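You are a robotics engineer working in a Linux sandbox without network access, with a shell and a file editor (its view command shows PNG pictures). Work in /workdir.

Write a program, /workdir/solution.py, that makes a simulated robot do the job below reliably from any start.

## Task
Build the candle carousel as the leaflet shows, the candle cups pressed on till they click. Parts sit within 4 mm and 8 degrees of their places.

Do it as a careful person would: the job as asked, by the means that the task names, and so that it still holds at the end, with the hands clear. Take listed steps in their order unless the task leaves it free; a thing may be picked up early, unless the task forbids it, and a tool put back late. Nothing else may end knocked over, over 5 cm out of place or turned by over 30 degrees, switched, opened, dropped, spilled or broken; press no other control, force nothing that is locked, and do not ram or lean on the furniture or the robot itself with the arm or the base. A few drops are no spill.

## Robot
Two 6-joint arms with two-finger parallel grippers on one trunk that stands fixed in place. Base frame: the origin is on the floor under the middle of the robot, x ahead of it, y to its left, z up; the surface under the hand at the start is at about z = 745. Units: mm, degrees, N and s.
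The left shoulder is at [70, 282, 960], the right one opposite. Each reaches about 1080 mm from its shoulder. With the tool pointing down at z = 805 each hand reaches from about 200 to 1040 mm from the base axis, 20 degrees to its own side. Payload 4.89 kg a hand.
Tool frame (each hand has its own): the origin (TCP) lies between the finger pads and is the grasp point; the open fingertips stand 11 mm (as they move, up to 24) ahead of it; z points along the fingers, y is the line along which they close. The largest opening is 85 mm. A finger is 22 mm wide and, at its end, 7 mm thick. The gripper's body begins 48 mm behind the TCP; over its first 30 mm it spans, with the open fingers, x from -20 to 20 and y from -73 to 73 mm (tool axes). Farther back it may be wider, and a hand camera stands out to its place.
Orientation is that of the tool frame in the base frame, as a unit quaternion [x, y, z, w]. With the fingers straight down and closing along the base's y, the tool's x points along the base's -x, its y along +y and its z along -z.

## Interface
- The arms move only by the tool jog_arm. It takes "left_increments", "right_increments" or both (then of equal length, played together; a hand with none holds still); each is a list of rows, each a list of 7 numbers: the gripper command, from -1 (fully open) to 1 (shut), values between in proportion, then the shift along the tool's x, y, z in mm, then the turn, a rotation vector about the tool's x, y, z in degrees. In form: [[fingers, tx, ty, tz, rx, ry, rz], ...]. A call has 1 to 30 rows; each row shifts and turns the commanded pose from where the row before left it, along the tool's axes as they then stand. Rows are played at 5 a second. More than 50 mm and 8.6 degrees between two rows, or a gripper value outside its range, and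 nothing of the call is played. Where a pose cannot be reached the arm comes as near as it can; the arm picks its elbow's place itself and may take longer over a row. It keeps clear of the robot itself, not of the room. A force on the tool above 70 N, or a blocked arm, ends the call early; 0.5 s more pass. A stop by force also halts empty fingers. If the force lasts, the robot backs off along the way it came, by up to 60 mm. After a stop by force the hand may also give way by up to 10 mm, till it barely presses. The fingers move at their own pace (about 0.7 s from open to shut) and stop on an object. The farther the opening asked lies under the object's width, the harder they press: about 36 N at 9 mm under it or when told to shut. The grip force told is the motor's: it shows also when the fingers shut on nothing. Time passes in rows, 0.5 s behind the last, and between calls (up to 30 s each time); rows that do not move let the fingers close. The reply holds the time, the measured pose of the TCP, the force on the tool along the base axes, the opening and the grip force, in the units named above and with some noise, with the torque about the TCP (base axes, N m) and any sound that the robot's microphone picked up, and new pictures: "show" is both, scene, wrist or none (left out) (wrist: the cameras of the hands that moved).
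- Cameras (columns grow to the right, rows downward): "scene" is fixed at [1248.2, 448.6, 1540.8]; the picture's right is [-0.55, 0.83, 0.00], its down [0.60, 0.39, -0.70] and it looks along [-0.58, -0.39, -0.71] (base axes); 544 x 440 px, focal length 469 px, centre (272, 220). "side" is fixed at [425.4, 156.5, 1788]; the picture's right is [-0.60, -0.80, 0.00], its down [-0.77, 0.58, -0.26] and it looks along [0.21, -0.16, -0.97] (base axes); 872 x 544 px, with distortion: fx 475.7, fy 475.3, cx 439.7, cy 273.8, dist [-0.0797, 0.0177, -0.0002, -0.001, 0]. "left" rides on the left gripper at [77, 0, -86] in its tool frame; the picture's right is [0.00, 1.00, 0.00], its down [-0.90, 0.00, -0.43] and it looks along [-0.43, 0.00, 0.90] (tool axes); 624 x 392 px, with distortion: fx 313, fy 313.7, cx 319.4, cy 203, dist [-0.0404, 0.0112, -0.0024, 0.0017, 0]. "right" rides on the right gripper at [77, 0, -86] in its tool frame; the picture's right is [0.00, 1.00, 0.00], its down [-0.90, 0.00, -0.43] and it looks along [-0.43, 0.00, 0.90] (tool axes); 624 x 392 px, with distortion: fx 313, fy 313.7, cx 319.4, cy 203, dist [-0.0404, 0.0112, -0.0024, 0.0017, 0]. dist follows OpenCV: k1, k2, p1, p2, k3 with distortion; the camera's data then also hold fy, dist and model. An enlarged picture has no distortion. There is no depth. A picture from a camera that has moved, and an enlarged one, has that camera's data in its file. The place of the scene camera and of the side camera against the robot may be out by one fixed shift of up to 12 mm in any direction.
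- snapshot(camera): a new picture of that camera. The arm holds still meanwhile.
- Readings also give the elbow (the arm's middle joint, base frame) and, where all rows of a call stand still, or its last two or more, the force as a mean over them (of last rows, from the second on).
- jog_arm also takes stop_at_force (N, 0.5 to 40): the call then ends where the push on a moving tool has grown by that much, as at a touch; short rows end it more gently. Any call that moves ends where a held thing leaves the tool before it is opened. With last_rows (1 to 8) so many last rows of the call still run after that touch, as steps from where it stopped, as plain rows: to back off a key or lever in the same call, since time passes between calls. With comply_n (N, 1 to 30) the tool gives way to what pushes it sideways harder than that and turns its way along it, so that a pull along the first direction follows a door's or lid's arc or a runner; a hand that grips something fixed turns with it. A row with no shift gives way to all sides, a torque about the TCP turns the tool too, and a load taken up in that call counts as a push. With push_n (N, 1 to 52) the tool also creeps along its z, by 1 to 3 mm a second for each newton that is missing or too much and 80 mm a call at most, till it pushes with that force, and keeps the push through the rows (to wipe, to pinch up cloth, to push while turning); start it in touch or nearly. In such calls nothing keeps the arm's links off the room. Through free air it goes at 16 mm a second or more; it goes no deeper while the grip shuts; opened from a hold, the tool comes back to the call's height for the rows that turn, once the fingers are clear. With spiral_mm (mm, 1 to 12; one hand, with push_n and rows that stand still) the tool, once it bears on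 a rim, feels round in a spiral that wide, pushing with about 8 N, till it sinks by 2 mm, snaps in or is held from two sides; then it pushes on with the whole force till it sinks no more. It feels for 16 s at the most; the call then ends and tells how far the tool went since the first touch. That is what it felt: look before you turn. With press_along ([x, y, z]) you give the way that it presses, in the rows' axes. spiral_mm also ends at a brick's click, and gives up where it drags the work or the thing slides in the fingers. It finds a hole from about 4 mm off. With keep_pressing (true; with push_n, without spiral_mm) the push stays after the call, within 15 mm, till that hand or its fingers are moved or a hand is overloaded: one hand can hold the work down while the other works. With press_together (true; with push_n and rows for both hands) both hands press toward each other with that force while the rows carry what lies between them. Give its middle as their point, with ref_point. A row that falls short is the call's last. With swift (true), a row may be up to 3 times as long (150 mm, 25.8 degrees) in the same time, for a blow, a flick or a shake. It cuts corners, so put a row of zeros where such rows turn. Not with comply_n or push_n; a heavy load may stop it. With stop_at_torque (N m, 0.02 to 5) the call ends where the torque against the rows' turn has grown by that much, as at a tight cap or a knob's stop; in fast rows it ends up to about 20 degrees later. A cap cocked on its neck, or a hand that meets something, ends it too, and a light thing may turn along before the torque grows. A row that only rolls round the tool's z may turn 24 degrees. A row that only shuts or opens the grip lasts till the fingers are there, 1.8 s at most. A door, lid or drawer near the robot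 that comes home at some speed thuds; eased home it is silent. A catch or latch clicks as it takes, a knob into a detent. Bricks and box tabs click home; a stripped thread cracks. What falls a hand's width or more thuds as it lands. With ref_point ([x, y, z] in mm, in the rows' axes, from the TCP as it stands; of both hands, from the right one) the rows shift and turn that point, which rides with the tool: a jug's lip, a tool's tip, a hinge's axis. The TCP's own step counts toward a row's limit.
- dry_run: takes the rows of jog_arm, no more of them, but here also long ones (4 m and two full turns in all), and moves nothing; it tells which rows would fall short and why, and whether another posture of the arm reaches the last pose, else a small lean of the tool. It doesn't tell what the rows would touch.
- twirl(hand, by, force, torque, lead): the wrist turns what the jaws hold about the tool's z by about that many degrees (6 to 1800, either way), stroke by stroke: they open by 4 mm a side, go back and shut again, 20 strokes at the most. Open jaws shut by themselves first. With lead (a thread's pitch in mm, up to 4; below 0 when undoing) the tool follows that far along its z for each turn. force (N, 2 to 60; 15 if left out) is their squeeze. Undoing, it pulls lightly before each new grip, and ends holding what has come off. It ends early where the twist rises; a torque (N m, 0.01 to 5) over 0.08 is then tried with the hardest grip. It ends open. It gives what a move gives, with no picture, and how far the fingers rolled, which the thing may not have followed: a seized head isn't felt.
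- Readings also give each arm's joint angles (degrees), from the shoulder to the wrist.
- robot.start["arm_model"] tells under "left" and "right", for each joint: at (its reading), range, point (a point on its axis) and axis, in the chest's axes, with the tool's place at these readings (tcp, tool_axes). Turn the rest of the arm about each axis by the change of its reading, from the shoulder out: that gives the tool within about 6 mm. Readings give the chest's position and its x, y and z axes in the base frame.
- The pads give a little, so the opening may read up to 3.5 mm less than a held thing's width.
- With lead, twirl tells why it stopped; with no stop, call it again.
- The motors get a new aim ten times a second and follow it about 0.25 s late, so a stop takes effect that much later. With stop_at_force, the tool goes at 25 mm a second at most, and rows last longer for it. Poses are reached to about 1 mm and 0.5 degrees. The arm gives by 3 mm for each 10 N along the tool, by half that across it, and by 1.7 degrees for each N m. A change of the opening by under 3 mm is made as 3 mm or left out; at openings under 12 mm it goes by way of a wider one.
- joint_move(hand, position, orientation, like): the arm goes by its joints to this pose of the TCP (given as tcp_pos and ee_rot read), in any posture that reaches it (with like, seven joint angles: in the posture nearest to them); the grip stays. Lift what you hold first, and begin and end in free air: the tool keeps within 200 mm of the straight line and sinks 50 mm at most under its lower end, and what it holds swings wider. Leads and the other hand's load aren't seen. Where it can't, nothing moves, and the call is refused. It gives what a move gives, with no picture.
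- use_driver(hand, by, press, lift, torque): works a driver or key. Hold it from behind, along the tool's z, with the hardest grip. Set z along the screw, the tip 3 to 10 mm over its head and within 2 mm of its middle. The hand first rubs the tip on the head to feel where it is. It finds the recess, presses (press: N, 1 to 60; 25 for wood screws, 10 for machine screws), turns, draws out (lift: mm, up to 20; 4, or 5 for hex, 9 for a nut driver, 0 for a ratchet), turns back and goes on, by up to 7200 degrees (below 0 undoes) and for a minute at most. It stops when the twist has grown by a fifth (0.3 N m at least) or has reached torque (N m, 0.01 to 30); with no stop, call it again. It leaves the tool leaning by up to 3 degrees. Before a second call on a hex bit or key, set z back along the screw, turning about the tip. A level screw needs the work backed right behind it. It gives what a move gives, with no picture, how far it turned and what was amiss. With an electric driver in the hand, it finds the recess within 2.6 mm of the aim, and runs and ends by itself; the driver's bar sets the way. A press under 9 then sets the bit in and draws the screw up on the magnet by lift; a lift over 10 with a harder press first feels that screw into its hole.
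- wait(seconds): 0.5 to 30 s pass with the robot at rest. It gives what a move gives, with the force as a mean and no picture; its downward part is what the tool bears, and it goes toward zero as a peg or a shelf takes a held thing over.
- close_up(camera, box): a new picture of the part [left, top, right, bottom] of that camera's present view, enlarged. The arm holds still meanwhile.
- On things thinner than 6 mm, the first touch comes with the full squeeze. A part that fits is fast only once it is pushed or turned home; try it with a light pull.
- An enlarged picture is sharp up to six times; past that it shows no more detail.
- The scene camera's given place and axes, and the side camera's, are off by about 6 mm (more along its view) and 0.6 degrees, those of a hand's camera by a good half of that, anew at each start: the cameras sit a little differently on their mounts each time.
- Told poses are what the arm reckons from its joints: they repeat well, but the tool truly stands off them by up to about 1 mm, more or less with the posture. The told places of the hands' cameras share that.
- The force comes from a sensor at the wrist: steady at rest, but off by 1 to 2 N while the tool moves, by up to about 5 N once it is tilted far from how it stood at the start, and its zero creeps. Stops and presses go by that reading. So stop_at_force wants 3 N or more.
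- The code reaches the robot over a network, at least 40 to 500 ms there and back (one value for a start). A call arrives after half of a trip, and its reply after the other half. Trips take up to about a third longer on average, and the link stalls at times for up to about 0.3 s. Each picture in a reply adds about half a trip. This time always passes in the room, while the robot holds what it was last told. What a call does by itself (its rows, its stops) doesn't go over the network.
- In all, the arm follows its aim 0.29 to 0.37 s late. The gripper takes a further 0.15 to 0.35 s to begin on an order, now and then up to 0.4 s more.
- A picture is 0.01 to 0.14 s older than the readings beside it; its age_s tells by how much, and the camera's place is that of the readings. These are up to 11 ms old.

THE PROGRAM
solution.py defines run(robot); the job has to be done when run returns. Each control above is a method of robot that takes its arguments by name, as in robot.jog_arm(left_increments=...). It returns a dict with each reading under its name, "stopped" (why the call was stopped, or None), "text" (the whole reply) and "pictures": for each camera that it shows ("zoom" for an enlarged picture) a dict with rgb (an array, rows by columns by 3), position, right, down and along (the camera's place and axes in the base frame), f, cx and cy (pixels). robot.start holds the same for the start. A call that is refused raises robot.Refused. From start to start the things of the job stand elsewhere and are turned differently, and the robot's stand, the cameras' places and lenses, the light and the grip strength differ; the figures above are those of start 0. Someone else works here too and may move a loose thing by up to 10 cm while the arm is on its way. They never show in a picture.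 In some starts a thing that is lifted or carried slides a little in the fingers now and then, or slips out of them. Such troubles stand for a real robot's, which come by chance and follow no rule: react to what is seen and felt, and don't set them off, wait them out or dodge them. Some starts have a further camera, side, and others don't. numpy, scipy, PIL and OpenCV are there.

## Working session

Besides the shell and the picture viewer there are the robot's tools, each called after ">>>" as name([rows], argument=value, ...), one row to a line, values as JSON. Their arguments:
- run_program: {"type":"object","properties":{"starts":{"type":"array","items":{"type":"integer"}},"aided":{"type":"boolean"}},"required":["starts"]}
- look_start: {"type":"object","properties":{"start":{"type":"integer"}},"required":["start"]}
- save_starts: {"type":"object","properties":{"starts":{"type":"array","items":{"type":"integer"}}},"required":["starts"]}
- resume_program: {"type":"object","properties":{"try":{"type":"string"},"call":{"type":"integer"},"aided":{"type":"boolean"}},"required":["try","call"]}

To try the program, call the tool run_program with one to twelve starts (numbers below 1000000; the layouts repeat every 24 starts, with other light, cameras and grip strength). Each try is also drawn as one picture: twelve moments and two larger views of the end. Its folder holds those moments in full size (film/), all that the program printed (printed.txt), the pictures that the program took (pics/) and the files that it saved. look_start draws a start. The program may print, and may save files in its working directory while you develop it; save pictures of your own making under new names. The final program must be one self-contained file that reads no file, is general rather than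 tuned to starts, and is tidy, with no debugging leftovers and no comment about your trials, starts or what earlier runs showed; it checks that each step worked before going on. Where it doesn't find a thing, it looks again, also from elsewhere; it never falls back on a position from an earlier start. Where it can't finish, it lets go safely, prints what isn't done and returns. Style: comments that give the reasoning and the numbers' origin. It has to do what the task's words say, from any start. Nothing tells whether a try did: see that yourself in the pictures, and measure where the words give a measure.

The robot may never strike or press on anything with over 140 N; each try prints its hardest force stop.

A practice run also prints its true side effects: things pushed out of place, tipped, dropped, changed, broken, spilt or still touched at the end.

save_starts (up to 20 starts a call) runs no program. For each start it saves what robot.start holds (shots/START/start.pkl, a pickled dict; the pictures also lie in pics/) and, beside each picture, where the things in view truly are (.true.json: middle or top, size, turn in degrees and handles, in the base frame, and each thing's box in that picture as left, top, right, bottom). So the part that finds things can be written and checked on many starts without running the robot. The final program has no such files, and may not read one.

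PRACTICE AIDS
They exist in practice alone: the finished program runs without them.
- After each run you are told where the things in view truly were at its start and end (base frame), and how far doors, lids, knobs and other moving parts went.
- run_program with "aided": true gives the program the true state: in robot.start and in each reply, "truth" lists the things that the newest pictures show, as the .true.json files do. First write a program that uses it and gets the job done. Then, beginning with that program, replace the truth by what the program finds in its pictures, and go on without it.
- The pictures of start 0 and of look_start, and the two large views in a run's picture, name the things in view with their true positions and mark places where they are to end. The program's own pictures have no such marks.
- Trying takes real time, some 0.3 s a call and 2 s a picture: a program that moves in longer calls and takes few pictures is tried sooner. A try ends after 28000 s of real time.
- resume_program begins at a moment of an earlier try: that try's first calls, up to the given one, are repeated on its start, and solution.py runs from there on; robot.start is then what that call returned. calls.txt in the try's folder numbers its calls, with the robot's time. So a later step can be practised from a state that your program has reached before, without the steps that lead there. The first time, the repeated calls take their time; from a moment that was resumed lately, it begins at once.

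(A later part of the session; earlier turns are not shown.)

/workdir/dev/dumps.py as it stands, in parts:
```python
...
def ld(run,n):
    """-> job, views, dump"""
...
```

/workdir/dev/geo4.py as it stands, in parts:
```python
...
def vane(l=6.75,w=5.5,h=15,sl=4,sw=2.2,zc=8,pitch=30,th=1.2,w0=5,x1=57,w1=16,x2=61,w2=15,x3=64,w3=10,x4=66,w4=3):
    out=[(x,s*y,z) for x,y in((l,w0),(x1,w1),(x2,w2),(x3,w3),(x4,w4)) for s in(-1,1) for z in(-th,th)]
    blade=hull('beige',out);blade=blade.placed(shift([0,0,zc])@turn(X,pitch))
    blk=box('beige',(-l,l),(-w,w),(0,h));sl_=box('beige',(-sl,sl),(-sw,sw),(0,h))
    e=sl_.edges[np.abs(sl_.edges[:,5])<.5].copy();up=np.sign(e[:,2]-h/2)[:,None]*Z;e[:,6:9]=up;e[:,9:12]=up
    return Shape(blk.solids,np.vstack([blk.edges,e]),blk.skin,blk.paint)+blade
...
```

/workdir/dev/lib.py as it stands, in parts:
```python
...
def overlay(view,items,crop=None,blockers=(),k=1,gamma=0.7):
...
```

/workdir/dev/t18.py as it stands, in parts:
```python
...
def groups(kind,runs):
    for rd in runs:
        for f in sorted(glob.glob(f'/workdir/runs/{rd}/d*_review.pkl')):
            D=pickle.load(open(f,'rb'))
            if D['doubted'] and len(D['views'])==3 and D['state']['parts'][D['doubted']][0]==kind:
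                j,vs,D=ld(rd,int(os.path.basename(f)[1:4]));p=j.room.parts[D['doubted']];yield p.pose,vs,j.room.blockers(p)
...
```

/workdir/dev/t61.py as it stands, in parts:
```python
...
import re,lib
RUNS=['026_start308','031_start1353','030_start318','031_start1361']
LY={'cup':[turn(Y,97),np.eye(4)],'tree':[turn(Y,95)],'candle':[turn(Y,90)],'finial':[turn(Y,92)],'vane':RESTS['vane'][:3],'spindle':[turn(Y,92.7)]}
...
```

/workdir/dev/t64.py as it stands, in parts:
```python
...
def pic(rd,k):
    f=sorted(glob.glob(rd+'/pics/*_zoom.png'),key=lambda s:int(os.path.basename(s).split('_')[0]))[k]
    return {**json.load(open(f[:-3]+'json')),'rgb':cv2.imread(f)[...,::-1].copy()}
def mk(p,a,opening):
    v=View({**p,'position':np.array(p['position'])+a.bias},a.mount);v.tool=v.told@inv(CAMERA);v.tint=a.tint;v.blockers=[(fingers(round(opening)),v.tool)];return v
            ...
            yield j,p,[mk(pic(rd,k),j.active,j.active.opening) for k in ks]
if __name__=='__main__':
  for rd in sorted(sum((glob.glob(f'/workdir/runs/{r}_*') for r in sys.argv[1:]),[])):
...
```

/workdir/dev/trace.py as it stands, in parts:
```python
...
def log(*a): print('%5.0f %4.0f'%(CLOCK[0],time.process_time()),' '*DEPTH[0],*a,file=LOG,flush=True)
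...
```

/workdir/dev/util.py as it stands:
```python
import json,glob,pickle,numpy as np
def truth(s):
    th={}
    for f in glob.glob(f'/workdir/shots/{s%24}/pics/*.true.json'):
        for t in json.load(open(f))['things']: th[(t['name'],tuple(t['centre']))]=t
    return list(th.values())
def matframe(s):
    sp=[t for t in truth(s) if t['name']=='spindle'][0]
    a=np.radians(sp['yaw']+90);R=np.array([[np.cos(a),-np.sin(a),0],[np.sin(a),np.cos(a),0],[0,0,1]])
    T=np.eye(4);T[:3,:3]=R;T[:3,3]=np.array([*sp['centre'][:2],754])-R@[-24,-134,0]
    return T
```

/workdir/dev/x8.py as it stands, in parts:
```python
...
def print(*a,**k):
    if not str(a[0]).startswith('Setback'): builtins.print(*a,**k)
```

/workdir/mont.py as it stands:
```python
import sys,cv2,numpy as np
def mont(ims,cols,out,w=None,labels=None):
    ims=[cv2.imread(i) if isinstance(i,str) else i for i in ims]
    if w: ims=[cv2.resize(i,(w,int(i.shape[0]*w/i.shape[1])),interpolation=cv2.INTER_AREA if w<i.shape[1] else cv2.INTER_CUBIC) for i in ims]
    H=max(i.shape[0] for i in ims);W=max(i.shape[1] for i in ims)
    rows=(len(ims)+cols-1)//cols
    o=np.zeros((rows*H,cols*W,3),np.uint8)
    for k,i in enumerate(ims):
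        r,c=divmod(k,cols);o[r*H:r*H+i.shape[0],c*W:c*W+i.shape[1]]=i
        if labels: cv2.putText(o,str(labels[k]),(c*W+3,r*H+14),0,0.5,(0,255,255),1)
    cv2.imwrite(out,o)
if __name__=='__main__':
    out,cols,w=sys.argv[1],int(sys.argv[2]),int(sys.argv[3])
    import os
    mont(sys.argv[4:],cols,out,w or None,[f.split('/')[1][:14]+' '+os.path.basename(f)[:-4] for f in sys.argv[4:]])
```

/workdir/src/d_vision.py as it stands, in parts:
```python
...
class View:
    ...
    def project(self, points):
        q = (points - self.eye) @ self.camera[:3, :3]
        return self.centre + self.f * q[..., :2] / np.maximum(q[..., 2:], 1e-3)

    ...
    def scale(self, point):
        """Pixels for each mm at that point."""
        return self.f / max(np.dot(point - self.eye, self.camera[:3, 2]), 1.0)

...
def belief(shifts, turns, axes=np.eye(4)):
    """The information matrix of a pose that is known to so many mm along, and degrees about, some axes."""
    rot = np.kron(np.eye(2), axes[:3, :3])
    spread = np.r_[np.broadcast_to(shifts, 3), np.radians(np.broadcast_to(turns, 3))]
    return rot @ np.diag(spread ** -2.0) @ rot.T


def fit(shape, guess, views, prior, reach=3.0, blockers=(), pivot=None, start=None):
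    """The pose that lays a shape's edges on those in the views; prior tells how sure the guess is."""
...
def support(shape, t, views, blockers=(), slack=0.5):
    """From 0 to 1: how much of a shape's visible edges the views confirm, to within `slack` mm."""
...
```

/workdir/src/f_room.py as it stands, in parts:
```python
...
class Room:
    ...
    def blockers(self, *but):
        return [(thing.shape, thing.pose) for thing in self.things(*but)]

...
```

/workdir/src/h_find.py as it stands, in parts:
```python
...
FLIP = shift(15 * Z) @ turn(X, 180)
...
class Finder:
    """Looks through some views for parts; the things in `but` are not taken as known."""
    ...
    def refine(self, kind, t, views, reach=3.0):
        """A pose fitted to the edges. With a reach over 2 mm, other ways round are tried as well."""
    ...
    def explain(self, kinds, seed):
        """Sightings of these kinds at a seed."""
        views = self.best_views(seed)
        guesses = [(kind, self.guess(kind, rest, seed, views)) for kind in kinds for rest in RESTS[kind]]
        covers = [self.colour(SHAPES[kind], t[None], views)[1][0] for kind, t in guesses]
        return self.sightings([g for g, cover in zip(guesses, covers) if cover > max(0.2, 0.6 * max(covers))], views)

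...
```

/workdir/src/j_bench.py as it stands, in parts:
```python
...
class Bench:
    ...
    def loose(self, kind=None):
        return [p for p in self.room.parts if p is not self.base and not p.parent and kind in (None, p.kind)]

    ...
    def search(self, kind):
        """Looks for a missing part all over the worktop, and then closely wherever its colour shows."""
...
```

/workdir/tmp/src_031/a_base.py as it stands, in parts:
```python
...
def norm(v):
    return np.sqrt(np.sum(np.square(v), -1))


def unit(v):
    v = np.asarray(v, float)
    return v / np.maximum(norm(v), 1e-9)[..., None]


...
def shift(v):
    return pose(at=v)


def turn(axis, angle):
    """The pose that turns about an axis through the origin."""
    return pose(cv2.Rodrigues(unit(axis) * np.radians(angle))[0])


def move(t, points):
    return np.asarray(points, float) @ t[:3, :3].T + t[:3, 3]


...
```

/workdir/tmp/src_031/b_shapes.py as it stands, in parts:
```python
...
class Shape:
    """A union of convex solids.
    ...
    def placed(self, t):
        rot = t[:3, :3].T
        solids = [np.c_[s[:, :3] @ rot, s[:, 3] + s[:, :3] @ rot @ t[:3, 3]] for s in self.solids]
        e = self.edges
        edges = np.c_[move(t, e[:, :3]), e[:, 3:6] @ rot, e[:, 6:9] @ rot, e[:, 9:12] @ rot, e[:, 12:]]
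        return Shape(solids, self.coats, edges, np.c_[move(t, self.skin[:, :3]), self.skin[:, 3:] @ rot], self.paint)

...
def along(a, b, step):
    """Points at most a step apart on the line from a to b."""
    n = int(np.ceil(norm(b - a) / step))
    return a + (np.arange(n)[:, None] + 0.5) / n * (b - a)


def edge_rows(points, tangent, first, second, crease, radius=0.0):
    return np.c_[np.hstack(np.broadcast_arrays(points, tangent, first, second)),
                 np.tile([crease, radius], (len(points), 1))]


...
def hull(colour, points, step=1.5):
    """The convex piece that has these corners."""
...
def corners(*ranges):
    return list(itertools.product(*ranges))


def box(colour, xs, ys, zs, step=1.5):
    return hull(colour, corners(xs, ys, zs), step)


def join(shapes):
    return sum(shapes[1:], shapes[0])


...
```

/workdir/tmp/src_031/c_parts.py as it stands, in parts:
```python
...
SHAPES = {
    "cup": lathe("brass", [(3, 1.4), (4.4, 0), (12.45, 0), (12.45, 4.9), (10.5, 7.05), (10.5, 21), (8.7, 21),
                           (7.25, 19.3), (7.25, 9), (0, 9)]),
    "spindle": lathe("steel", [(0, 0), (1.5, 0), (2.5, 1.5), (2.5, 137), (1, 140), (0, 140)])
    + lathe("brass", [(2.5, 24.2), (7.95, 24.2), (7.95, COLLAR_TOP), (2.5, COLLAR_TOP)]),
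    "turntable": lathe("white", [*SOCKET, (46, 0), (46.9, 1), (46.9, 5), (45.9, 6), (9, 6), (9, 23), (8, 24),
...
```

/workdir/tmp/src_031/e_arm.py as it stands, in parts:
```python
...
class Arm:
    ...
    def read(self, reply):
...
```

```bash
cd /workdir/dev; export OMP_NUM_THREADS=1 OPENBLAS_NUM_THREADS=1; cat > /tmp/a.py <<'E'
from t64 import *
V=SHAPES['vane'];ims=[]
for name,idx in (('029_start323',4),('029_start328',0),('029_start335',2)):
    rd='/workdir/runs/'+name;L=open(rd+'/log.txt').read().split('\n');calls=[l.split() for l in open(rd+'/calls.txt')];cu=[int(c[0]) for c in calls if c[-1]=='close_up']
    k=-1
    for i,l in enumerate(L):
        m=re.search(r'verified vane\[\s*(-?\d+)\s+(-?\d+)\s+(-?\d+)',l);n=re.search(r'> fetch \w+ d(\d+) call (\d+)',L[i+1]) if m else None
        if n:
            k+=1
            if k!=idx: continue
            print('\n'.join(x[:150] for x in L[i-9:i+1]))
            j,_,D=ld(name,int(n.group(1)));c=np.array(m.groups(),float)
            p=min(j.room.parts,key=lambda p:norm(p.centre-c)+99*(p.kind!='vane'))
            ks=[k for k,x in enumerate(cu) if x<=int(n.group(2))][-2:]
            views=[mk(pic(rd,k),j.active,j.active.opening) for k in ks];known=j.room.blockers(p)
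            t=fit(V,p.pose,views,belief(3,8),2,known)
            ts=[fit(V,g,views,belief(1,2),1.2,known) for g in (t,t@FLIP)]
            print([[round(support(V,t,[v],known,.25),2) for v in views] for t in ts])
            row=[]
            for v in views:
                u=v.project(move(t,7.5*Z));r=16*v.scale(p.centre)
                for items in ([],[(V,ts[0])],[(V,ts[1])]):
                    im=overlay(v,items,k=3,blockers=known);im=cv2.getRectSubPix(im,(int(6*r),int(6*r)),tuple(u*3));row.append(cv2.resize(im,(310,310)))
            ims.append(np.hstack(row))
cv2.imwrite('/workdir/tmp/a.png',np.vstack(ims))
E
PYTHONPATH=.:$PYTHONPATH python3 /tmp/a.py
```

```text
 1350  205   hold [ 0.1  0.2  0.3 -0.4  0.  -0.1] sup 0.86 w 10.8 d109
 1350  205  > insert left d110 call 712
 1360  209   follow hub True [ 0.5  0.7  0.1 -0.1  0.4 -0.1] yaw -29 
 1365  209   hold [-0.1  0.1  0.2 -0.4 -0.2  0. ] sup 0.92 w 10.8 d111
 1365  212   follow hub True [ 0.1 -0.  -0.1  0.5 -0.1  0.2] yaw -29 
 1371  212   creep 6 True off [ 0.3  0.6 -0.2 -0.2  0.1  0.1] F [ 0.1  0.  -0.5] w 10.8
 1374  212   creep 5 True off [ 0.3  0.2  3.  -0.1 -0.2  0.1] F [0.  0.2 3.9] w 10.8
 1385  215   follow hub True [-0.3  0.4  0.1  1.7 -2.  -0.5] yaw -29 
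 1385  215   sits vane True [-0.4  0.1  0.4][-0.8  3.8  0.1]
 1385  215   verified vane[756 -44 908]t2
[[np.float64(0.87), np.float64(0.82)], [np.float64(0.85), np.float64(0.83)]]
 1074  144   hold [-0.2  0.  -0.2  0.4 -0.1  0.2] sup 0.92 w 11.2 d075
 1074  144  > insert right d076 call 524
 1080  145   follow hub True [ 0.3 -0.2  0.1  0.  -0.1 -0. ] yaw -30 
 1084  145   hold [-0.2 -0.1  0.3  0.2  0.1  0. ] sup 0.93 w 11.2 d077
 1084  145   follow hub True [-0.   0.1 -0.1  0.   0.1  0.1] yaw -30 
 1088  145   creep 6 True off [ 0.4 -0.4 -0.6  0.   0.2  0. ] F [ 0.7 -0.6  0.2] w 11.2
 1091  145   creep 5 False off [0.2 0.1 3.8 0.  0.2 0. ] F [ 0.9 -0.9  2. ] w 10.9
 1099  148   follow hub True [ 0.1  0.4  0.  -1.2  1.7 -0.4] yaw -30 
 1099  148   sits vane True [0.  0.1 0.2][0.1 2.3 0.1]
 1099  148   verified vane[868  21 904]t2
[[np.float64(0.8), np.float64(0.68)], [np.float64(0.73), np.float64(0.73)]]
 1107  146   hold [-0.1  0.5 -0.2 -0.3  0.2  0.3] sup 0.96 w 11.1 d079
 1107  146  > insert right d080 call 567
 1115  149   follow hub True [ 0.5 -0.6  0.1  0.1 -0.   0.3] yaw -31 
 1122  150   hold [-0.1 -0.1  0.2 -0.1  0.1  0.1] sup 0.80 w 10.7 d081
 1122  152   follow hub True [-0.1  0.3 -0.2  0.4  0.5  0.1] yaw -31 
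 1127  152   creep 6 True off [-0.   0.  -0.4 -0.2 -0.3  0.1] F [-0.2 -0.2  0.9] w 10.7
 1131  152   creep 5 False off [ 0.2 -0.5  4.8 -0.2 -0.3  0.1] F [-0.2  0.   1.7] w 10.7
 1139  155   follow hub True [ 0.2 -0.7  0.3 -0.4 -0.1 -0. ] yaw -31 
 1139  155   sits vane True [-0.  0.  0.][-0.2  1.9 -1. ]
 1139  155   verified vane[872 -99 904]t3
[[np.float64(0.63), np.float64(0.61)], [np.float64(0.61), np.float64(0.61)]]
```

View /workdir/tmp/a.png

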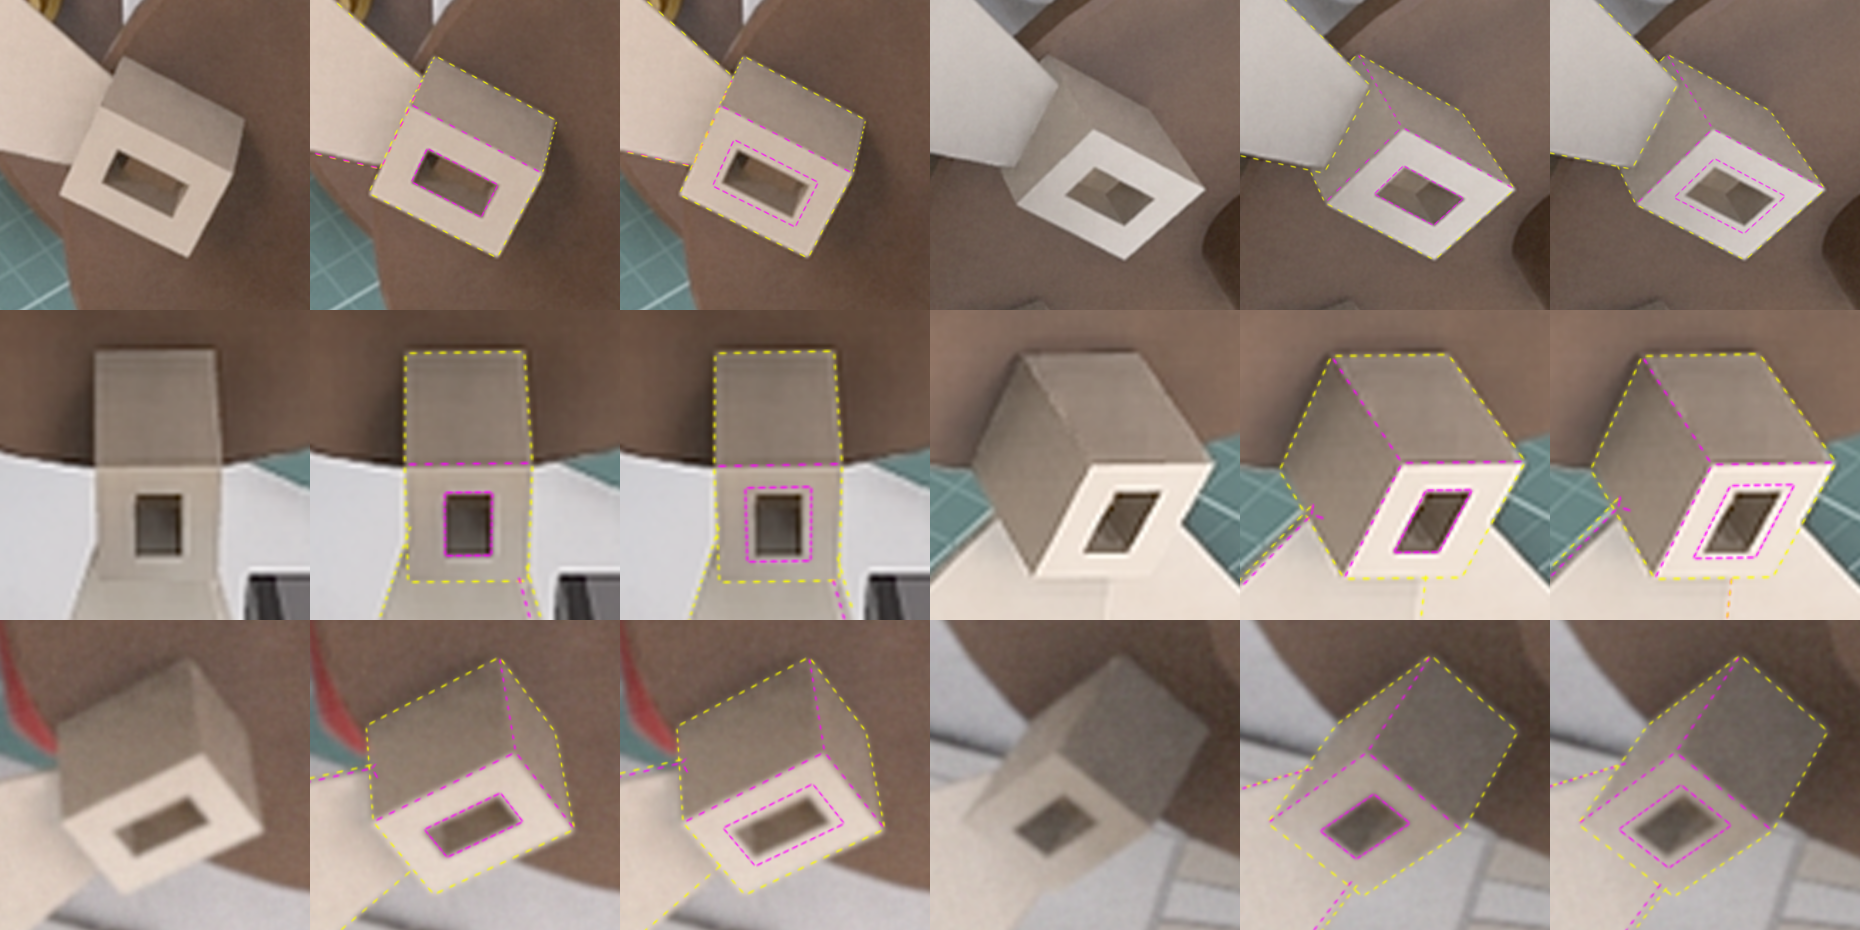

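```bash
cd /workdir/dev; export OMP_NUM_THREADS=1 OPENBLAS_NUM_THREADS=1; python3 -c "
from lib import *
for s in (0,11,16,23):
    print(s,[(np.round(o['centre']).tolist(),o.get('tilt')) for o in truth(s) if 'vane' in o['name']])
print([o for o in truth(0) if 'vane' in o['name']][:2])
"; grep -n "flip\|plan vane\|PLAN vane" ../runs/029_start312/log.txt ../runs/031_start1344/log.txt | cut -c1-200
```

```text
0 [([904.0, 160.0, 760.0], 27), ([818.0, 203.0, 765.0], 14), ([826.0, 338.0, 760.0], 27), ([864.0, -231.0, 771.0], 3), ([880.0, -301.0, 760.0], 27), ([961.0, -178.0, 751.0], 154)]
11 [([700.0, 410.0, 760.0], 90), ([892.0, 235.0, 760.0], 27), ([661.0, 154.0, 759.0], 33), ([848.0, -168.0, 764.0], 11), ([921.0, -236.0, 759.0], 34), ([881.0, -349.0, 760.0], 27)]
16 [([647.0, -37.0, 757.0], 30), ([910.0, 208.0, 760.0], 27), ([794.0, 161.0, 760.0], 27), ([651.0, -272.0, 758.0], 38), ([855.0, -209.0, 760.0], 27), ([742.0, -245.0, 760.0], 27)]
23 [([956.0, 243.0, 753.0], 48), ([822.0, 185.0, 760.0], 27), ([824.0, 286.0, 760.0], 27), ([864.0, -210.0, 771.0], 2), ([839.0, -433.0, 760.0], 27), ([832.0, -333.0, 762.0], 1)]
[{'name': 'fan vane', 'centre': [904.0, 160.0, 760.0], 'size': [73.0, 30.0, 17.0], 'yaw': 88.0, 'tilt': 27, 'foot_top_z': [741.0, 780.0], 'box': [179, 250, 230, 269]}, {'name': 'fan vane', 'centre': [818.0, 203.0, 765.0], 'size': [73.0, 30.0, 17.0], 'yaw': -25.0, 'tilt': 14, 'foot_top_z': [751.0, 779.0], 'box': [212, 183, 240, 235]}]
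../runs/029_start312/log.txt:195:  864  143   plan vane[ 863 -231  770]t3 right  close [-0.  1. -0.] dir [-0.  0. -1.] cost 2.1 tip [-0.   0.   4.5] w 11.1 24 tilts 3 0 target 0 of 6 0.6s
../runs/029_start312/log.txt:209:  913  148   plan vane[ 879 -301  759]t28 right  close [-1.  0.  0.] dir [ 0.   0.5 -0.9] cost 5.0 tip [ 0.   2.3 11.8] w 15.1 22 tilts 9 28 target 4 of 5 1.2s
../runs/029_start312/log.txt:222:  961  157   flip [ 956.  -149.4  747.2] to tilt 152
../runs/029_start312/log.txt:224:  961  157   NO PLAN vane[ 960 -179  749]t152 4 0.2s
../runs/029_start312/log.txt:225:  961  160   NO PLAN vane[ 960 -179  749]t152 384 0.3s
../runs/029_start312/log.txt:226:  961  160   plan vane[ 960 -179  749]t152 right ROUGH close [-1.  -0.2  0.2] dir [ 0.2 -0.6  0.8] cost 6.4 tip [0.6 1.4 5.8] w 16.8 30 tilts 13 53 target 13 of 384 0.
../runs/029_start312/log.txt:233: 1009  163   flip [ 736.2 -255.8  759.2] to tilt 104
../runs/029_start312/log.txt:235: 1009  164   plan vane[ 758 -234  759]t26 right  close [-0.  1. -0.] dir [ 0.3  0.  -1. ] cost 3.4 tip [2.9 0.  9.9] w 11.1 24 tilts 26 16 target 0 of 4 0.4s
../runs/029_start312/log.txt:249: 1066  174   plan vane[818 202 764]t9 left  close [-0.  1. -0.] dir [-0.  0. -1.] cost 2.1 tip [-0.   0.   4.5] w 11.1 24 tilts 9 3 target 0 of 3 0.3s
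../runs/029_start312/log.txt:263: 1119  184   plan vane[903 160 759]t27 left  close [-0. -1. -0.] dir [ 0. -0. -1.] cost 3.9 tip [-0.   0.   9.5] w 11.1 24 tilts 27 2 target 0 of 2 0.4s
../runs/029_start312/log.txt:277: 1170  195   plan vane[825 338 760]t28 left  close [-0. -1. -0.] dir [ 0. -0. -1.] cost 3.9 tip [-0.   0.   9.5] w 11.1 24 tilts 28 2 target 0 of 1 0.3s
../runs/031_start1344/log.txt:206:  930  128   plan vane[ 863 -230  771]t4 right  close [-0.  1. -0.] dir [-0.  0. -1.] cost 2.1 tip [-0.   0.   4.5] w 11.1 24 tilts 4 1 target 3 of 6 0.8s
../runs/031_start1344/log.txt:220:  984  135   plan vane[ 879 -300  760]t28 right  close [-1.  0.  0.] dir [ 0.   0.5 -0.9] cost 5.0 tip [ 0.   2.3 11.8] w 15.1 22 tilts 8 32 target 2 of 5 1.2s
../runs/031_start1344/log.txt:234: 1034  144   NO PLAN vane[ 961 -178  751]t29 4 0.3s
../runs/031_start1344/log.txt:235: 1034  147   plan vane[ 961 -178  751]t29 right ROUGH close [ 0.9 -0.4 -0. ] dir [ 0.3  0.6 -0.7] cost 5.8 tip [-0.6 -1.2  9. ] w 18.5 32 tilts 13 14 target 3 of 384 
../runs/031_start1344/log.txt:242: 1080  150   flip [ 724.  -259.2  763.5] to tilt 73
../runs/031_start1344/log.txt:243: 1080  150   flip [ 732.6 -240.1  764.7] to tilt 75
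../runs/031_start1344/log.txt:244: 1080  150   flip [ 724.  -259.2  763.2] to tilt 73
../runs/031_start1344/log.txt:245: 1080  150   flip [ 735.4 -234.7  766.3] to tilt 65
../runs/031_start1344/log.txt:247: 1080  151   plan vane[ 729 -229  760]t27 right  close [-0.  1. -0.] dir [ 0.3  0.  -1. ] cost 3.4 tip [2.9 0.  9.9] w 11.1 24 tilts 26 15 target 2 of 4 0.4s
../runs/031_start1344/log.txt:261: 1143  164   plan vane[818 202 763]t8 left  close [-0.  1. -0.] dir [-0.  0. -1.] cost 2.1 tip [-0.   0.   4.5] w 11.1 24 tilts 8 3 target 2 of 3 0.4s
../runs/031_start1344/log.txt:275: 1202  176   plan vane[825 337 760]t28 left  close [-0. -1. -0.] dir [ 0. -0. -1.] cost 3.9 tip [-0.   0.   9.5] w 11.1 24 tilts 28 2 target 0 of 2 0.4s
../runs/031_start1344/log.txt:289: 1253  189   plan vane[903 160 760]t28 left  close [-0. -1. -0.] dir [-0.3  0.  -1. ] cost 4.0 tip [-2.9  0.   9.9] w 11.1 18 tilts 36 13 target 0 of 1 0.6s
```

```bash
cd /workdir/dev; export OMP_NUM_THREADS=1 OPENBLAS_NUM_THREADS=1; sed -n '221,236p' ../runs/029_start312/log.txt | cut -c1-140;  sed -n '240,257p' ../runs/031_start1344/log.txt | cut -c1-170; cat > /tmp/a.py <<'E'
from t64 import *
V=SHAPES['vane'];ims=[]
def rowof(name,n,c):
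    j,views,D=ld(name,n);p=min(j.loose('vane'),key=lambda p:norm(p.centre-c));known=j.room.blockers(*j.loose())
    f=Finder(j.room,views,j.loose());s=max(f.explain(['vane'],np.array(c,float))+[f.refine('vane',p.pose,views)],key=lambda s:s.score);t=s.pose
    row=[]
    for v in views[:3]:
        u=v.project(move(t,7.5*Z));r=16*v.scale(p.centre)
        im=overlay(v,[],k=3,gamma=1);im=cv2.getRectSubPix(im,(int(6*r),int(6*r)),tuple(u*3));row.append(cv2.resize(im,(310,310)))
    return np.hstack(row)
def find(name,pat):
    L=open(f'/workdir/runs/{name}/log.txt').read().split('\n')
    for i,l in enumerate(L):
        if pat in l:
            for k in range(i,0,-1):
                m=re.search(r'review d(\d+)',L[k])
                if m: return int(m.group(1))
a,b='029_start312','031_start1344'
rows=[rowof(a,find(a,'vane[ 960 -179  749]t152 4'),(961,-178,751)),rowof(b,83,(961,-178,751)),
 rowof(a,find(a,'plan vane[ 758 -234'),(758,-234,759)),rowof(b,find(b,'plan vane[ 729 -229'),(729,-229,760)),
 rowof(a,find(a,'plan vane[ 879 -301'),(879,-301,760)),rowof(b,find(b,'plan vane[ 879 -300'),(879,-301,760))]
cv2.imwrite('/workdir/tmp/a.png',np.vstack([np.hstack(rows[k:k+2]) for k in (0,2,4)]))
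E
PYTHONPATH=.:$PYTHONPATH python3 /tmp/a.py
```

```text
  953  156  > fetch vane d077 call 545
  961  157   flip [ 956.  -149.4  747.2] to tilt 152
  961  157   review d078 3 gone [] new [] moved [('vane[ 960 -179  749]t152', [7.0, -2.0, 14.0, -2.0, 178.0, 22.0])] missing {}
  961  157   NO PLAN vane[ 960 -179  749]t152 4 0.2s
  961  160   NO PLAN vane[ 960 -179  749]t152 384 0.3s
  961  160   plan vane[ 960 -179  749]t152 right ROUGH close [-1.  -0.2  0.2] dir [ 0.2 -0.6  0.8] cost 6.4 tip [0.6 1.4 5.8] w 16.8 30 tilt
  974  160   creep 6 True off [0.5 0.2 0.2 0.  0.  0.1] F [0.2 0.5 1.1] w 30.2
  980  160   hold [-0.2  0.5 -0.9 -1.5 -2.1  1.8] sup 0.82 w 15.1 d079
  980  160  > put_down d080 call 559
  990  162   hold [ 0.1  0.  -0.2  0.  -0.8 -0.1] sup 0.89 w 15.1 d081
  994  162   creep 4 False off [ 0.1  0.3  1.9  0.1  0.1 -0.1] F [ 0.6 -1.7  2.7] w 15.1
  999  162  > fetch vane d082 call 566
 1009  163   flip [ 736.2 -255.8  759.2] to tilt 104
 1009  163   review d083 3 gone ['vane[ 749 -230  769]t90'] new ['vane[ 758 -234  759]t26'] moved [] missing {}
 1009  164   plan vane[ 758 -234  759]t26 right  close [-0.  1. -0.] dir [ 0.3  0.  -1. ] cost 3.4 tip [2.9 0.  9.9] w 11.1 24 tilts 26 16 t
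 1020  164   creep 6 True off [ 0.7 -0.1 -0.3  0.4  0.1 -0.2] F [0.7 0.3 1. ] w 24.5
 1069  149   creep 5 False off [-0.4 -0.7  3.  -0.3 -0.5 -0.2] F [-0.8 -0.5  0.1] w 15.1
 1075  149  > fetch vane d087 call 584
 1080  150   flip [ 724.  -259.2  763.5] to tilt 73
 1080  150   flip [ 732.6 -240.1  764.7] to tilt 75
 1080  150   flip [ 724.  -259.2  763.2] to tilt 73
 1080  150   flip [ 735.4 -234.7  766.3] to tilt 65
 1080  150   review d088 3 gone ['vane[ 749 -231  768]t29'] new ['vane[ 729 -229  760]t27'] moved [] missing {}
 1080  151   plan vane[ 729 -229  760]t27 right  close [-0.  1. -0.] dir [ 0.3  0.  -1. ] cost 3.4 tip [2.9 0.  9.9] w 11.1 24 tilts 26 15 target 2 of 4 0.4s
 1093  151   creep 6 True off [ 0.4  0.5  0.1  0.  -0.   0.1] F [-1.7 -0.7 -0.3] w 23.5
 1098  151   hold [-0.   0.3 -0.2 -0.2 -0.   0.2] sup 0.96 w 10.9 d089
 1098  151  > insert right d090 call 598
 1104  155   follow hub True [ 0.3  0.4 -0.1  0.5  0.5 -0. ] yaw 152 
 1110  155   hold [-0.2  0.   0.3 -0.   0.  -0.2] sup 0.89 w 10.9 d091
 1110  159   follow hub True [-0.   0.2 -0.1  0.1  0.1  0. ] yaw 152 
 1117  159   creep 6 True off [ 0.2  0.3  0.1 -0.  -0.1 -0.1] F [-0.8 -0.4  0. ] w 10.9
 1120  159   creep 5 False off [ 0.2  0.5  4.1 -0.  -0.1 -0.1] F [-0.4 -0.7  1.1] w 10.9
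 1126  163   follow hub True [ 0.1 -0.4 -0.1 -1.5  0.4  0.2] yaw 152 
 1126  163   sits vane True [-0.5  0.3 -0.1][0.6 3.8 0.2]
```

View /workdir/tmp/a.png

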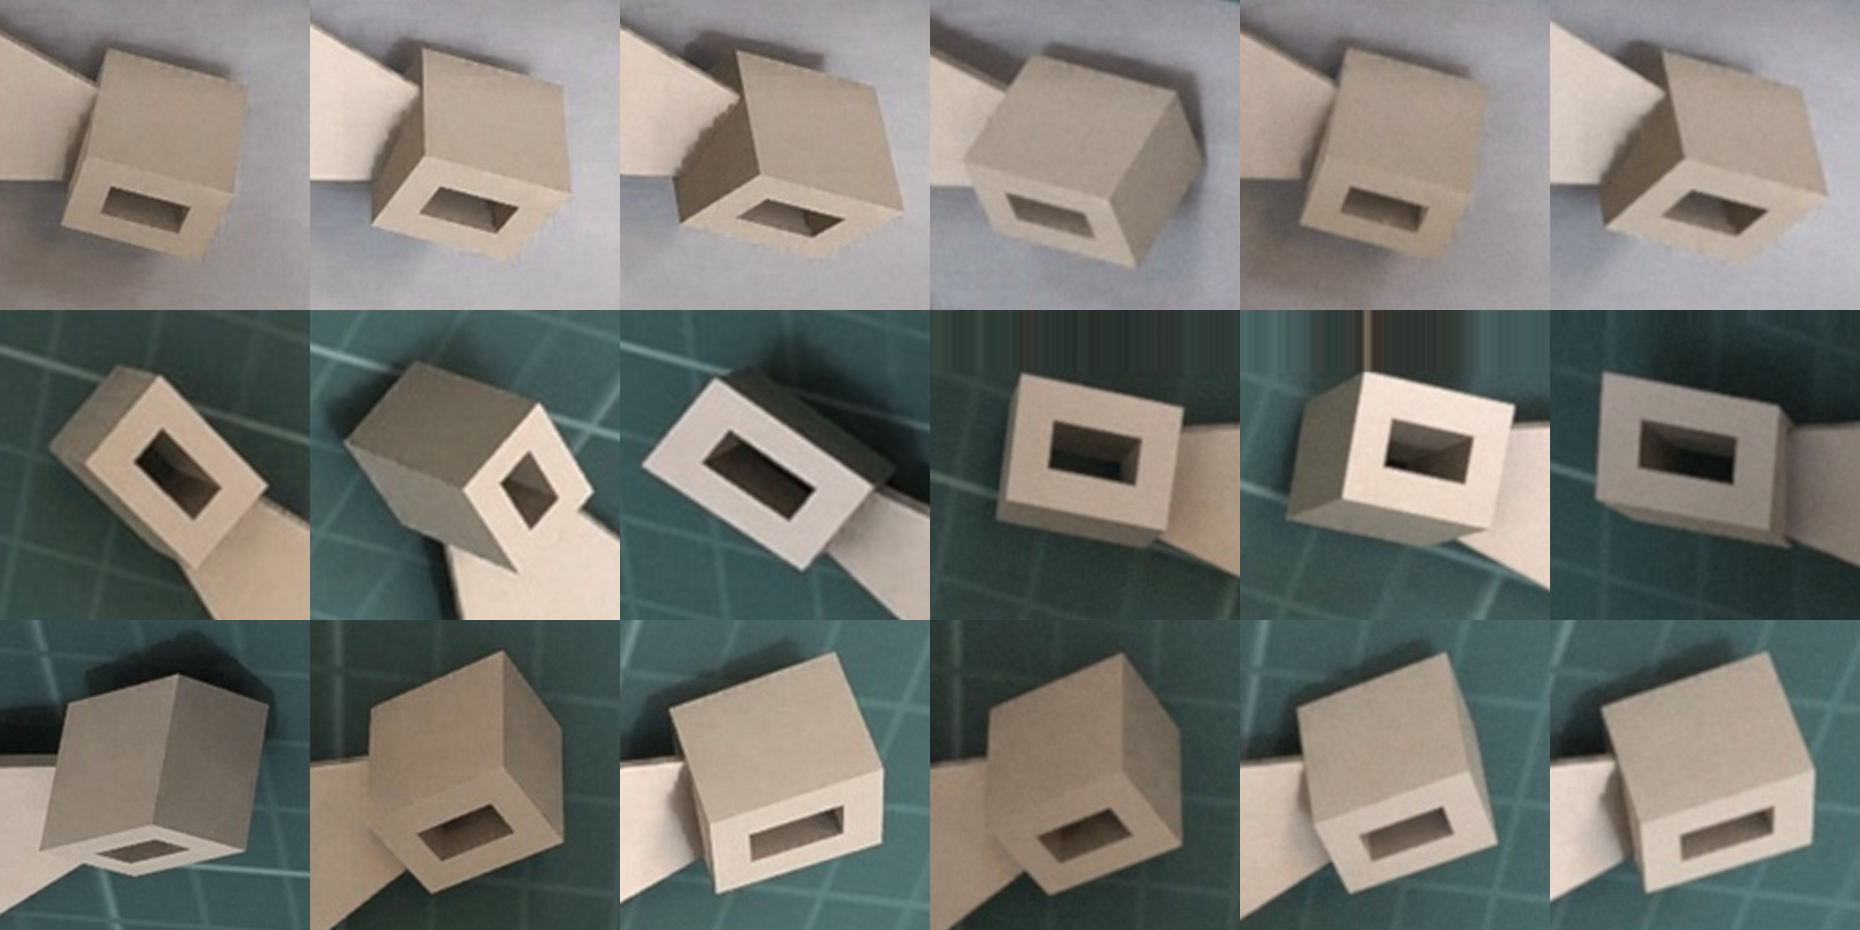

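```bash
cd /workdir/dev; export OMP_NUM_THREADS=1 OPENBLAS_NUM_THREADS=1; ls -d ../runs/*_start{0,48,96,288,312,1344,24,72} 2>/dev/null; cat > t67.py <<'E'
# measures the vane's mouths and blade height in reviews of vanes that still lie as they started
from t64 import *
V=SHAPES['vane']
OUT=[(7.55, 5.2), (53.9, 17), (56.8, 16.7), (59.3, 15.1), (63.2, 8.9), (65.2, 2.9)]
BLADE=hull("beige", [p for x, y in OUT for p in corners([x], (-y, y), (-0.85, 0.85))])
BLOCK=box("beige", (-7.55, 7.55), (-5.55, 5.55), (0, 15))
def vane(h,mx=4.05,my=2.1,only=None):
    mouths=[]
    for z,normal in ((15,Z),(0,-Z)):
        rim = np.array([(mx, my, z), (-mx, my, z), (-mx, -my, z), (mx, -my, z)])
        mouths += [edge_rows(along(a, b, 1.0), unit(b - a), normal, normal, 1) for a, b in zip(rim, np.roll(rim, 1, 0))]
    s=Shape(BLOCK.solids,BLOCK.coats,np.vstack([BLOCK.edges,*mouths]),BLOCK.skin,BLOCK.paint)+BLADE.placed(shift(h*Z)@turn(X,28))
    if only=='mouth': s.edges=np.vstack(mouths)
    return s
def cases(runs):
    for rd in sorted(sum((glob.glob(f'/workdir/runs/{r}*') for r in runs),[])):
        if not os.path.exists(rd+'/log.txt'): continue
        name=os.path.basename(rd);L=open(rd+'/log.txt').read().split('\n');tr=[o for o in truth(int(name.split('start')[1])%24) if 'vane' in o['name']];done=set()
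        for i,l in enumerate(L):
            m=re.search(r'review d(\d+) ',l);n=re.search(r'(plan|PLAN) vane\[\s*(-?\d+)\s+(-?\d+)\s+(-?\d+)\]t(\d+)',L[i+1]) if m else None
            if n:
                c=np.array(n.groups()[1:4],float);k=int(np.argmin([norm(c-o['centre']) for o in tr]));o=tr[k]
                if norm(c-o['centre'])>4 or k in done: continue
                done.add(k)
                j,views,D=ld(name,int(m.group(1)))
                if not j.loose('vane'): continue
                p=min(j.loose('vane'),key=lambda p:norm(p.centre-c));known=j.room.blockers(*j.loose())
                t=fit(V,p.pose,views,belief(3,8),3,known)
                if support(V,t,views,known)<0.55: continue
                if t[2,2]<0: t=t@shift(15*Z)@turn(X,180)
                yield name,o['tilt'],t,views,known
if __name__=='__main__':
  HS=np.arange(6,9.1,.25);VS=[vane(h) for h in HS]
  MS=np.arange(0,1.0,.1);MO=[vane(8,4.05+d-.2,2.1+d-.2,'mouth') for d in MS]
  for name,tilt,t,views,known in cases(sys.argv[1:]):
    ts=[fit(s,t,views,belief(1,2),1.0,known) for s in VS];ss=[support(s,t,views,known,.15) for s,t in zip(VS,ts)];b=int(np.argmax(ss))
    ms=[support(s,ts[b],views,known,.1) for s in MO]
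    w=np.exp((np.array(ss)-max(ss))/.01);wm=np.exp((np.array(ms)-max(ms))/.03)
    print(name,tilt,'h %.2f'%(w@HS/w.sum()),'s7 %.2f s8 %.2f'%(ss[4],ss[8]),'mouth %+.2f (%.2f)'%(wm@MS/wm.sum()-.2,max(ms)),'scale %.1f'%views[0].scale(t[:3,3]),flush=True)
E
python3 t67.py 029_start312 031_start1344 029_start323 029_start328 029_start335 '0*_start288'
```

```text
../runs/004_start0
../runs/005_start0
../runs/006_start0
../runs/007_start0
../runs/008_start48
../runs/009_start48
../runs/010_start48
../runs/011_start48
../runs/012_start96
../runs/018_start0
../runs/020_start0
../runs/021_start0
../runs/026_start288
../runs/028_start0
../runs/029_start312
../runs/031_start1344
026_start288 3 h 8.28 s7 0.80 s8 0.85 mouth +0.06 (0.97) scale 3.0
026_start288 27 h 7.99 s7 0.64 s8 0.75 mouth +0.09 (0.86) scale 5.0
026_start288 154 h 6.97 s7 0.74 s8 0.60 mouth +0.09 (0.95) scale 4.3
026_start288 14 h 7.57 s7 0.83 s8 0.83 mouth -0.08 (0.94) scale 3.0
026_start288 27 h 6.77 s7 0.74 s8 0.72 mouth -0.02 (0.89) scale 4.4
026_start288 27 h 8.07 s7 0.79 s8 0.81 mouth -0.05 (0.93) scale 2.5
029_start312 3 h 7.58 s7 0.81 s8 0.82 mouth +0.03 (0.89) scale 3.0
029_start312 27 h 8.00 s7 0.67 s8 0.79 mouth +0.08 (0.91) scale 5.0
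029_start312 154 h 6.94 s7 0.70 s8 0.57 mouth +0.11 (0.93) scale 4.5
029_start312 14 h 7.75 s7 0.86 s8 0.88 mouth +0.00 (0.98) scale 3.0
029_start312 27 h 7.35 s7 0.84 s8 0.83 mouth +0.02 (0.95) scale 4.4
029_start312 27 h 8.20 s7 0.81 s8 0.83 mouth +0.01 (0.96) scale 2.5
029_start323 11 h 7.90 s7 0.76 s8 0.79 mouth -0.02 (0.85) scale 2.9
029_start323 27 h 8.05 s7 0.63 s8 0.78 mouth +0.02 (0.88) scale 4.2
029_start323 34 h 7.87 s7 0.69 s8 0.75 mouth +0.02 (0.94) scale 3.5
029_start323 27 h 8.09 s7 0.81 s8 0.85 mouth +0.01 (0.98) scale 5.4
029_start323 90 h 7.58 s7 0.63 s8 0.67 mouth +0.23 (0.52) scale 2.9
029_start323 33 h 8.10 s7 0.77 s8 0.82 mouth +0.02 (0.94) scale 2.7
029_start328 27 h 8.16 s7 0.64 s8 0.68 mouth +0.07 (0.70) scale 3.2
029_start328 27 h 7.72 s7 0.83 s8 0.84 mouth +0.05 (0.98) scale 4.3
029_start328 38 h 7.91 s7 0.81 s8 0.85 mouth +0.06 (0.99) scale 3.0
029_start328 30 h 7.84 s7 0.82 s8 0.84 mouth +0.08 (0.96) scale 2.6
029_start328 27 h 6.92 s7 0.66 s8 0.64 mouth +0.01 (0.71) scale 3.9
029_start328 27 h 7.89 s7 0.65 s8 0.73 mouth +0.10 (0.82) scale 4.2
029_start335 2 h 8.13 s7 0.78 s8 0.81 mouth -0.03 (0.96) scale 3.3
029_start335 1 h 8.12 s7 0.75 s8 0.84 mouth -0.04 (0.93) scale 2.6
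029_start335 27 h 8.03 s7 0.73 s8 0.79 mouth +0.02 (0.93) scale 4.1
029_start335 27 h 7.73 s7 0.81 s8 0.82 mouth +0.02 (0.96) scale 4.2
029_start335 27 h 7.89 s7 0.84 s8 0.85 mouth -0.03 (0.96) scale 3.0
029_start335 48 h 7.97 s7 0.54 s8 0.78 mouth +0.11 (0.87) scale 4.3
031_start1344 3 h 8.06 s7 0.78 s8 0.82 mouth +0.01 (0.92) scale 3.0
031_start1344 27 h 8.27 s7 0.65 s8 0.73 mouth +0.09 (0.92) scale 4.7
031_start1344 154 h 7.03 s7 0.51 s8 0.49 mouth +0.07 (0.58) scale 4.2
031_start1344 14 h 7.72 s7 0.87 s8 0.87 mouth -0.03 (0.97) scale 2.9
031_start1344 27 h 7.94 s7 0.79 s8 0.81 mouth -0.02 (0.93) scale 2.4
031_start1344 27 h 6.80 s7 0.70 s8 0.69 mouth -0.02 (0.86) scale 4.4
```

```bash
cd /workdir/dev; export OMP_NUM_THREADS=1 OPENBLAS_NUM_THREADS=1; cat > /tmp/a.py <<'E'
from t67 import *
rows=[]
for name,tilt,t,views,known in cases(['029_start323','029_start325','029_start330','030_start318','031_start1359','031_start1361','031_start1355','031_start1357']):
    if not 70<tilt<110: continue
    row=[];print(name,tilt,t[:3,3],t[:3,2])
    for v in views[:3]:
        u=v.project(move(t,7.5*Z));r=16*v.scale(t[:3,3])
        im=overlay(v,[],k=3,gamma=.8);im=cv2.getRectSubPix(im,(int(6*r),int(6*r)),tuple(u*3));im=cv2.resize(im,(310,310))
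        cv2.putText(im,name[-4:]+(' +z' if np.dot(v.eye-t[:3,3],t[:3,2])>0 else ' -z'),(5,20),0,.6,(0,255,255),2);row.append(im)
    rows.append(np.hstack(row))
if len(rows)%2: rows.append(0*rows[0])
cv2.imwrite('/workdir/tmp/a.png',np.vstack([np.hstack(rows[k:k+2]) for k in range(0,len(rows),2)]))
E
PYTHONPATH=.:$PYTHONPATH python3 /tmp/a.py
```

```text
029_start323 90 [672.17 399.76 758.99] [-0.13  0.99  0.02]
029_start325 90 [ 931.62 -253.24  759.54] [1.   0.08 0.  ]
029_start330 90 [ 961.8  -267.86  750.96] [1.   0.02 0.01]
029_start330 90 [976.37 277.32 751.5 ] [-0.91  0.42  0.01]
030_start318 90 [ 531.17 -366.44  759.21] [ 0.75 -0.67  0.01]
030_start318 90 [ 556.41 -789.94  751.34] [ 0.49 -0.87  0.01]
031_start1357 90 [ 930.86 -254.04  758.75] [0.99 0.07 0.07]
031_start1359 90 [726.71 199.37 760.56] [ 0.3  -0.95  0.01]
031_start1361 90 [612.   105.02 751.09] [ 0.96 -0.29  0.  ]
```

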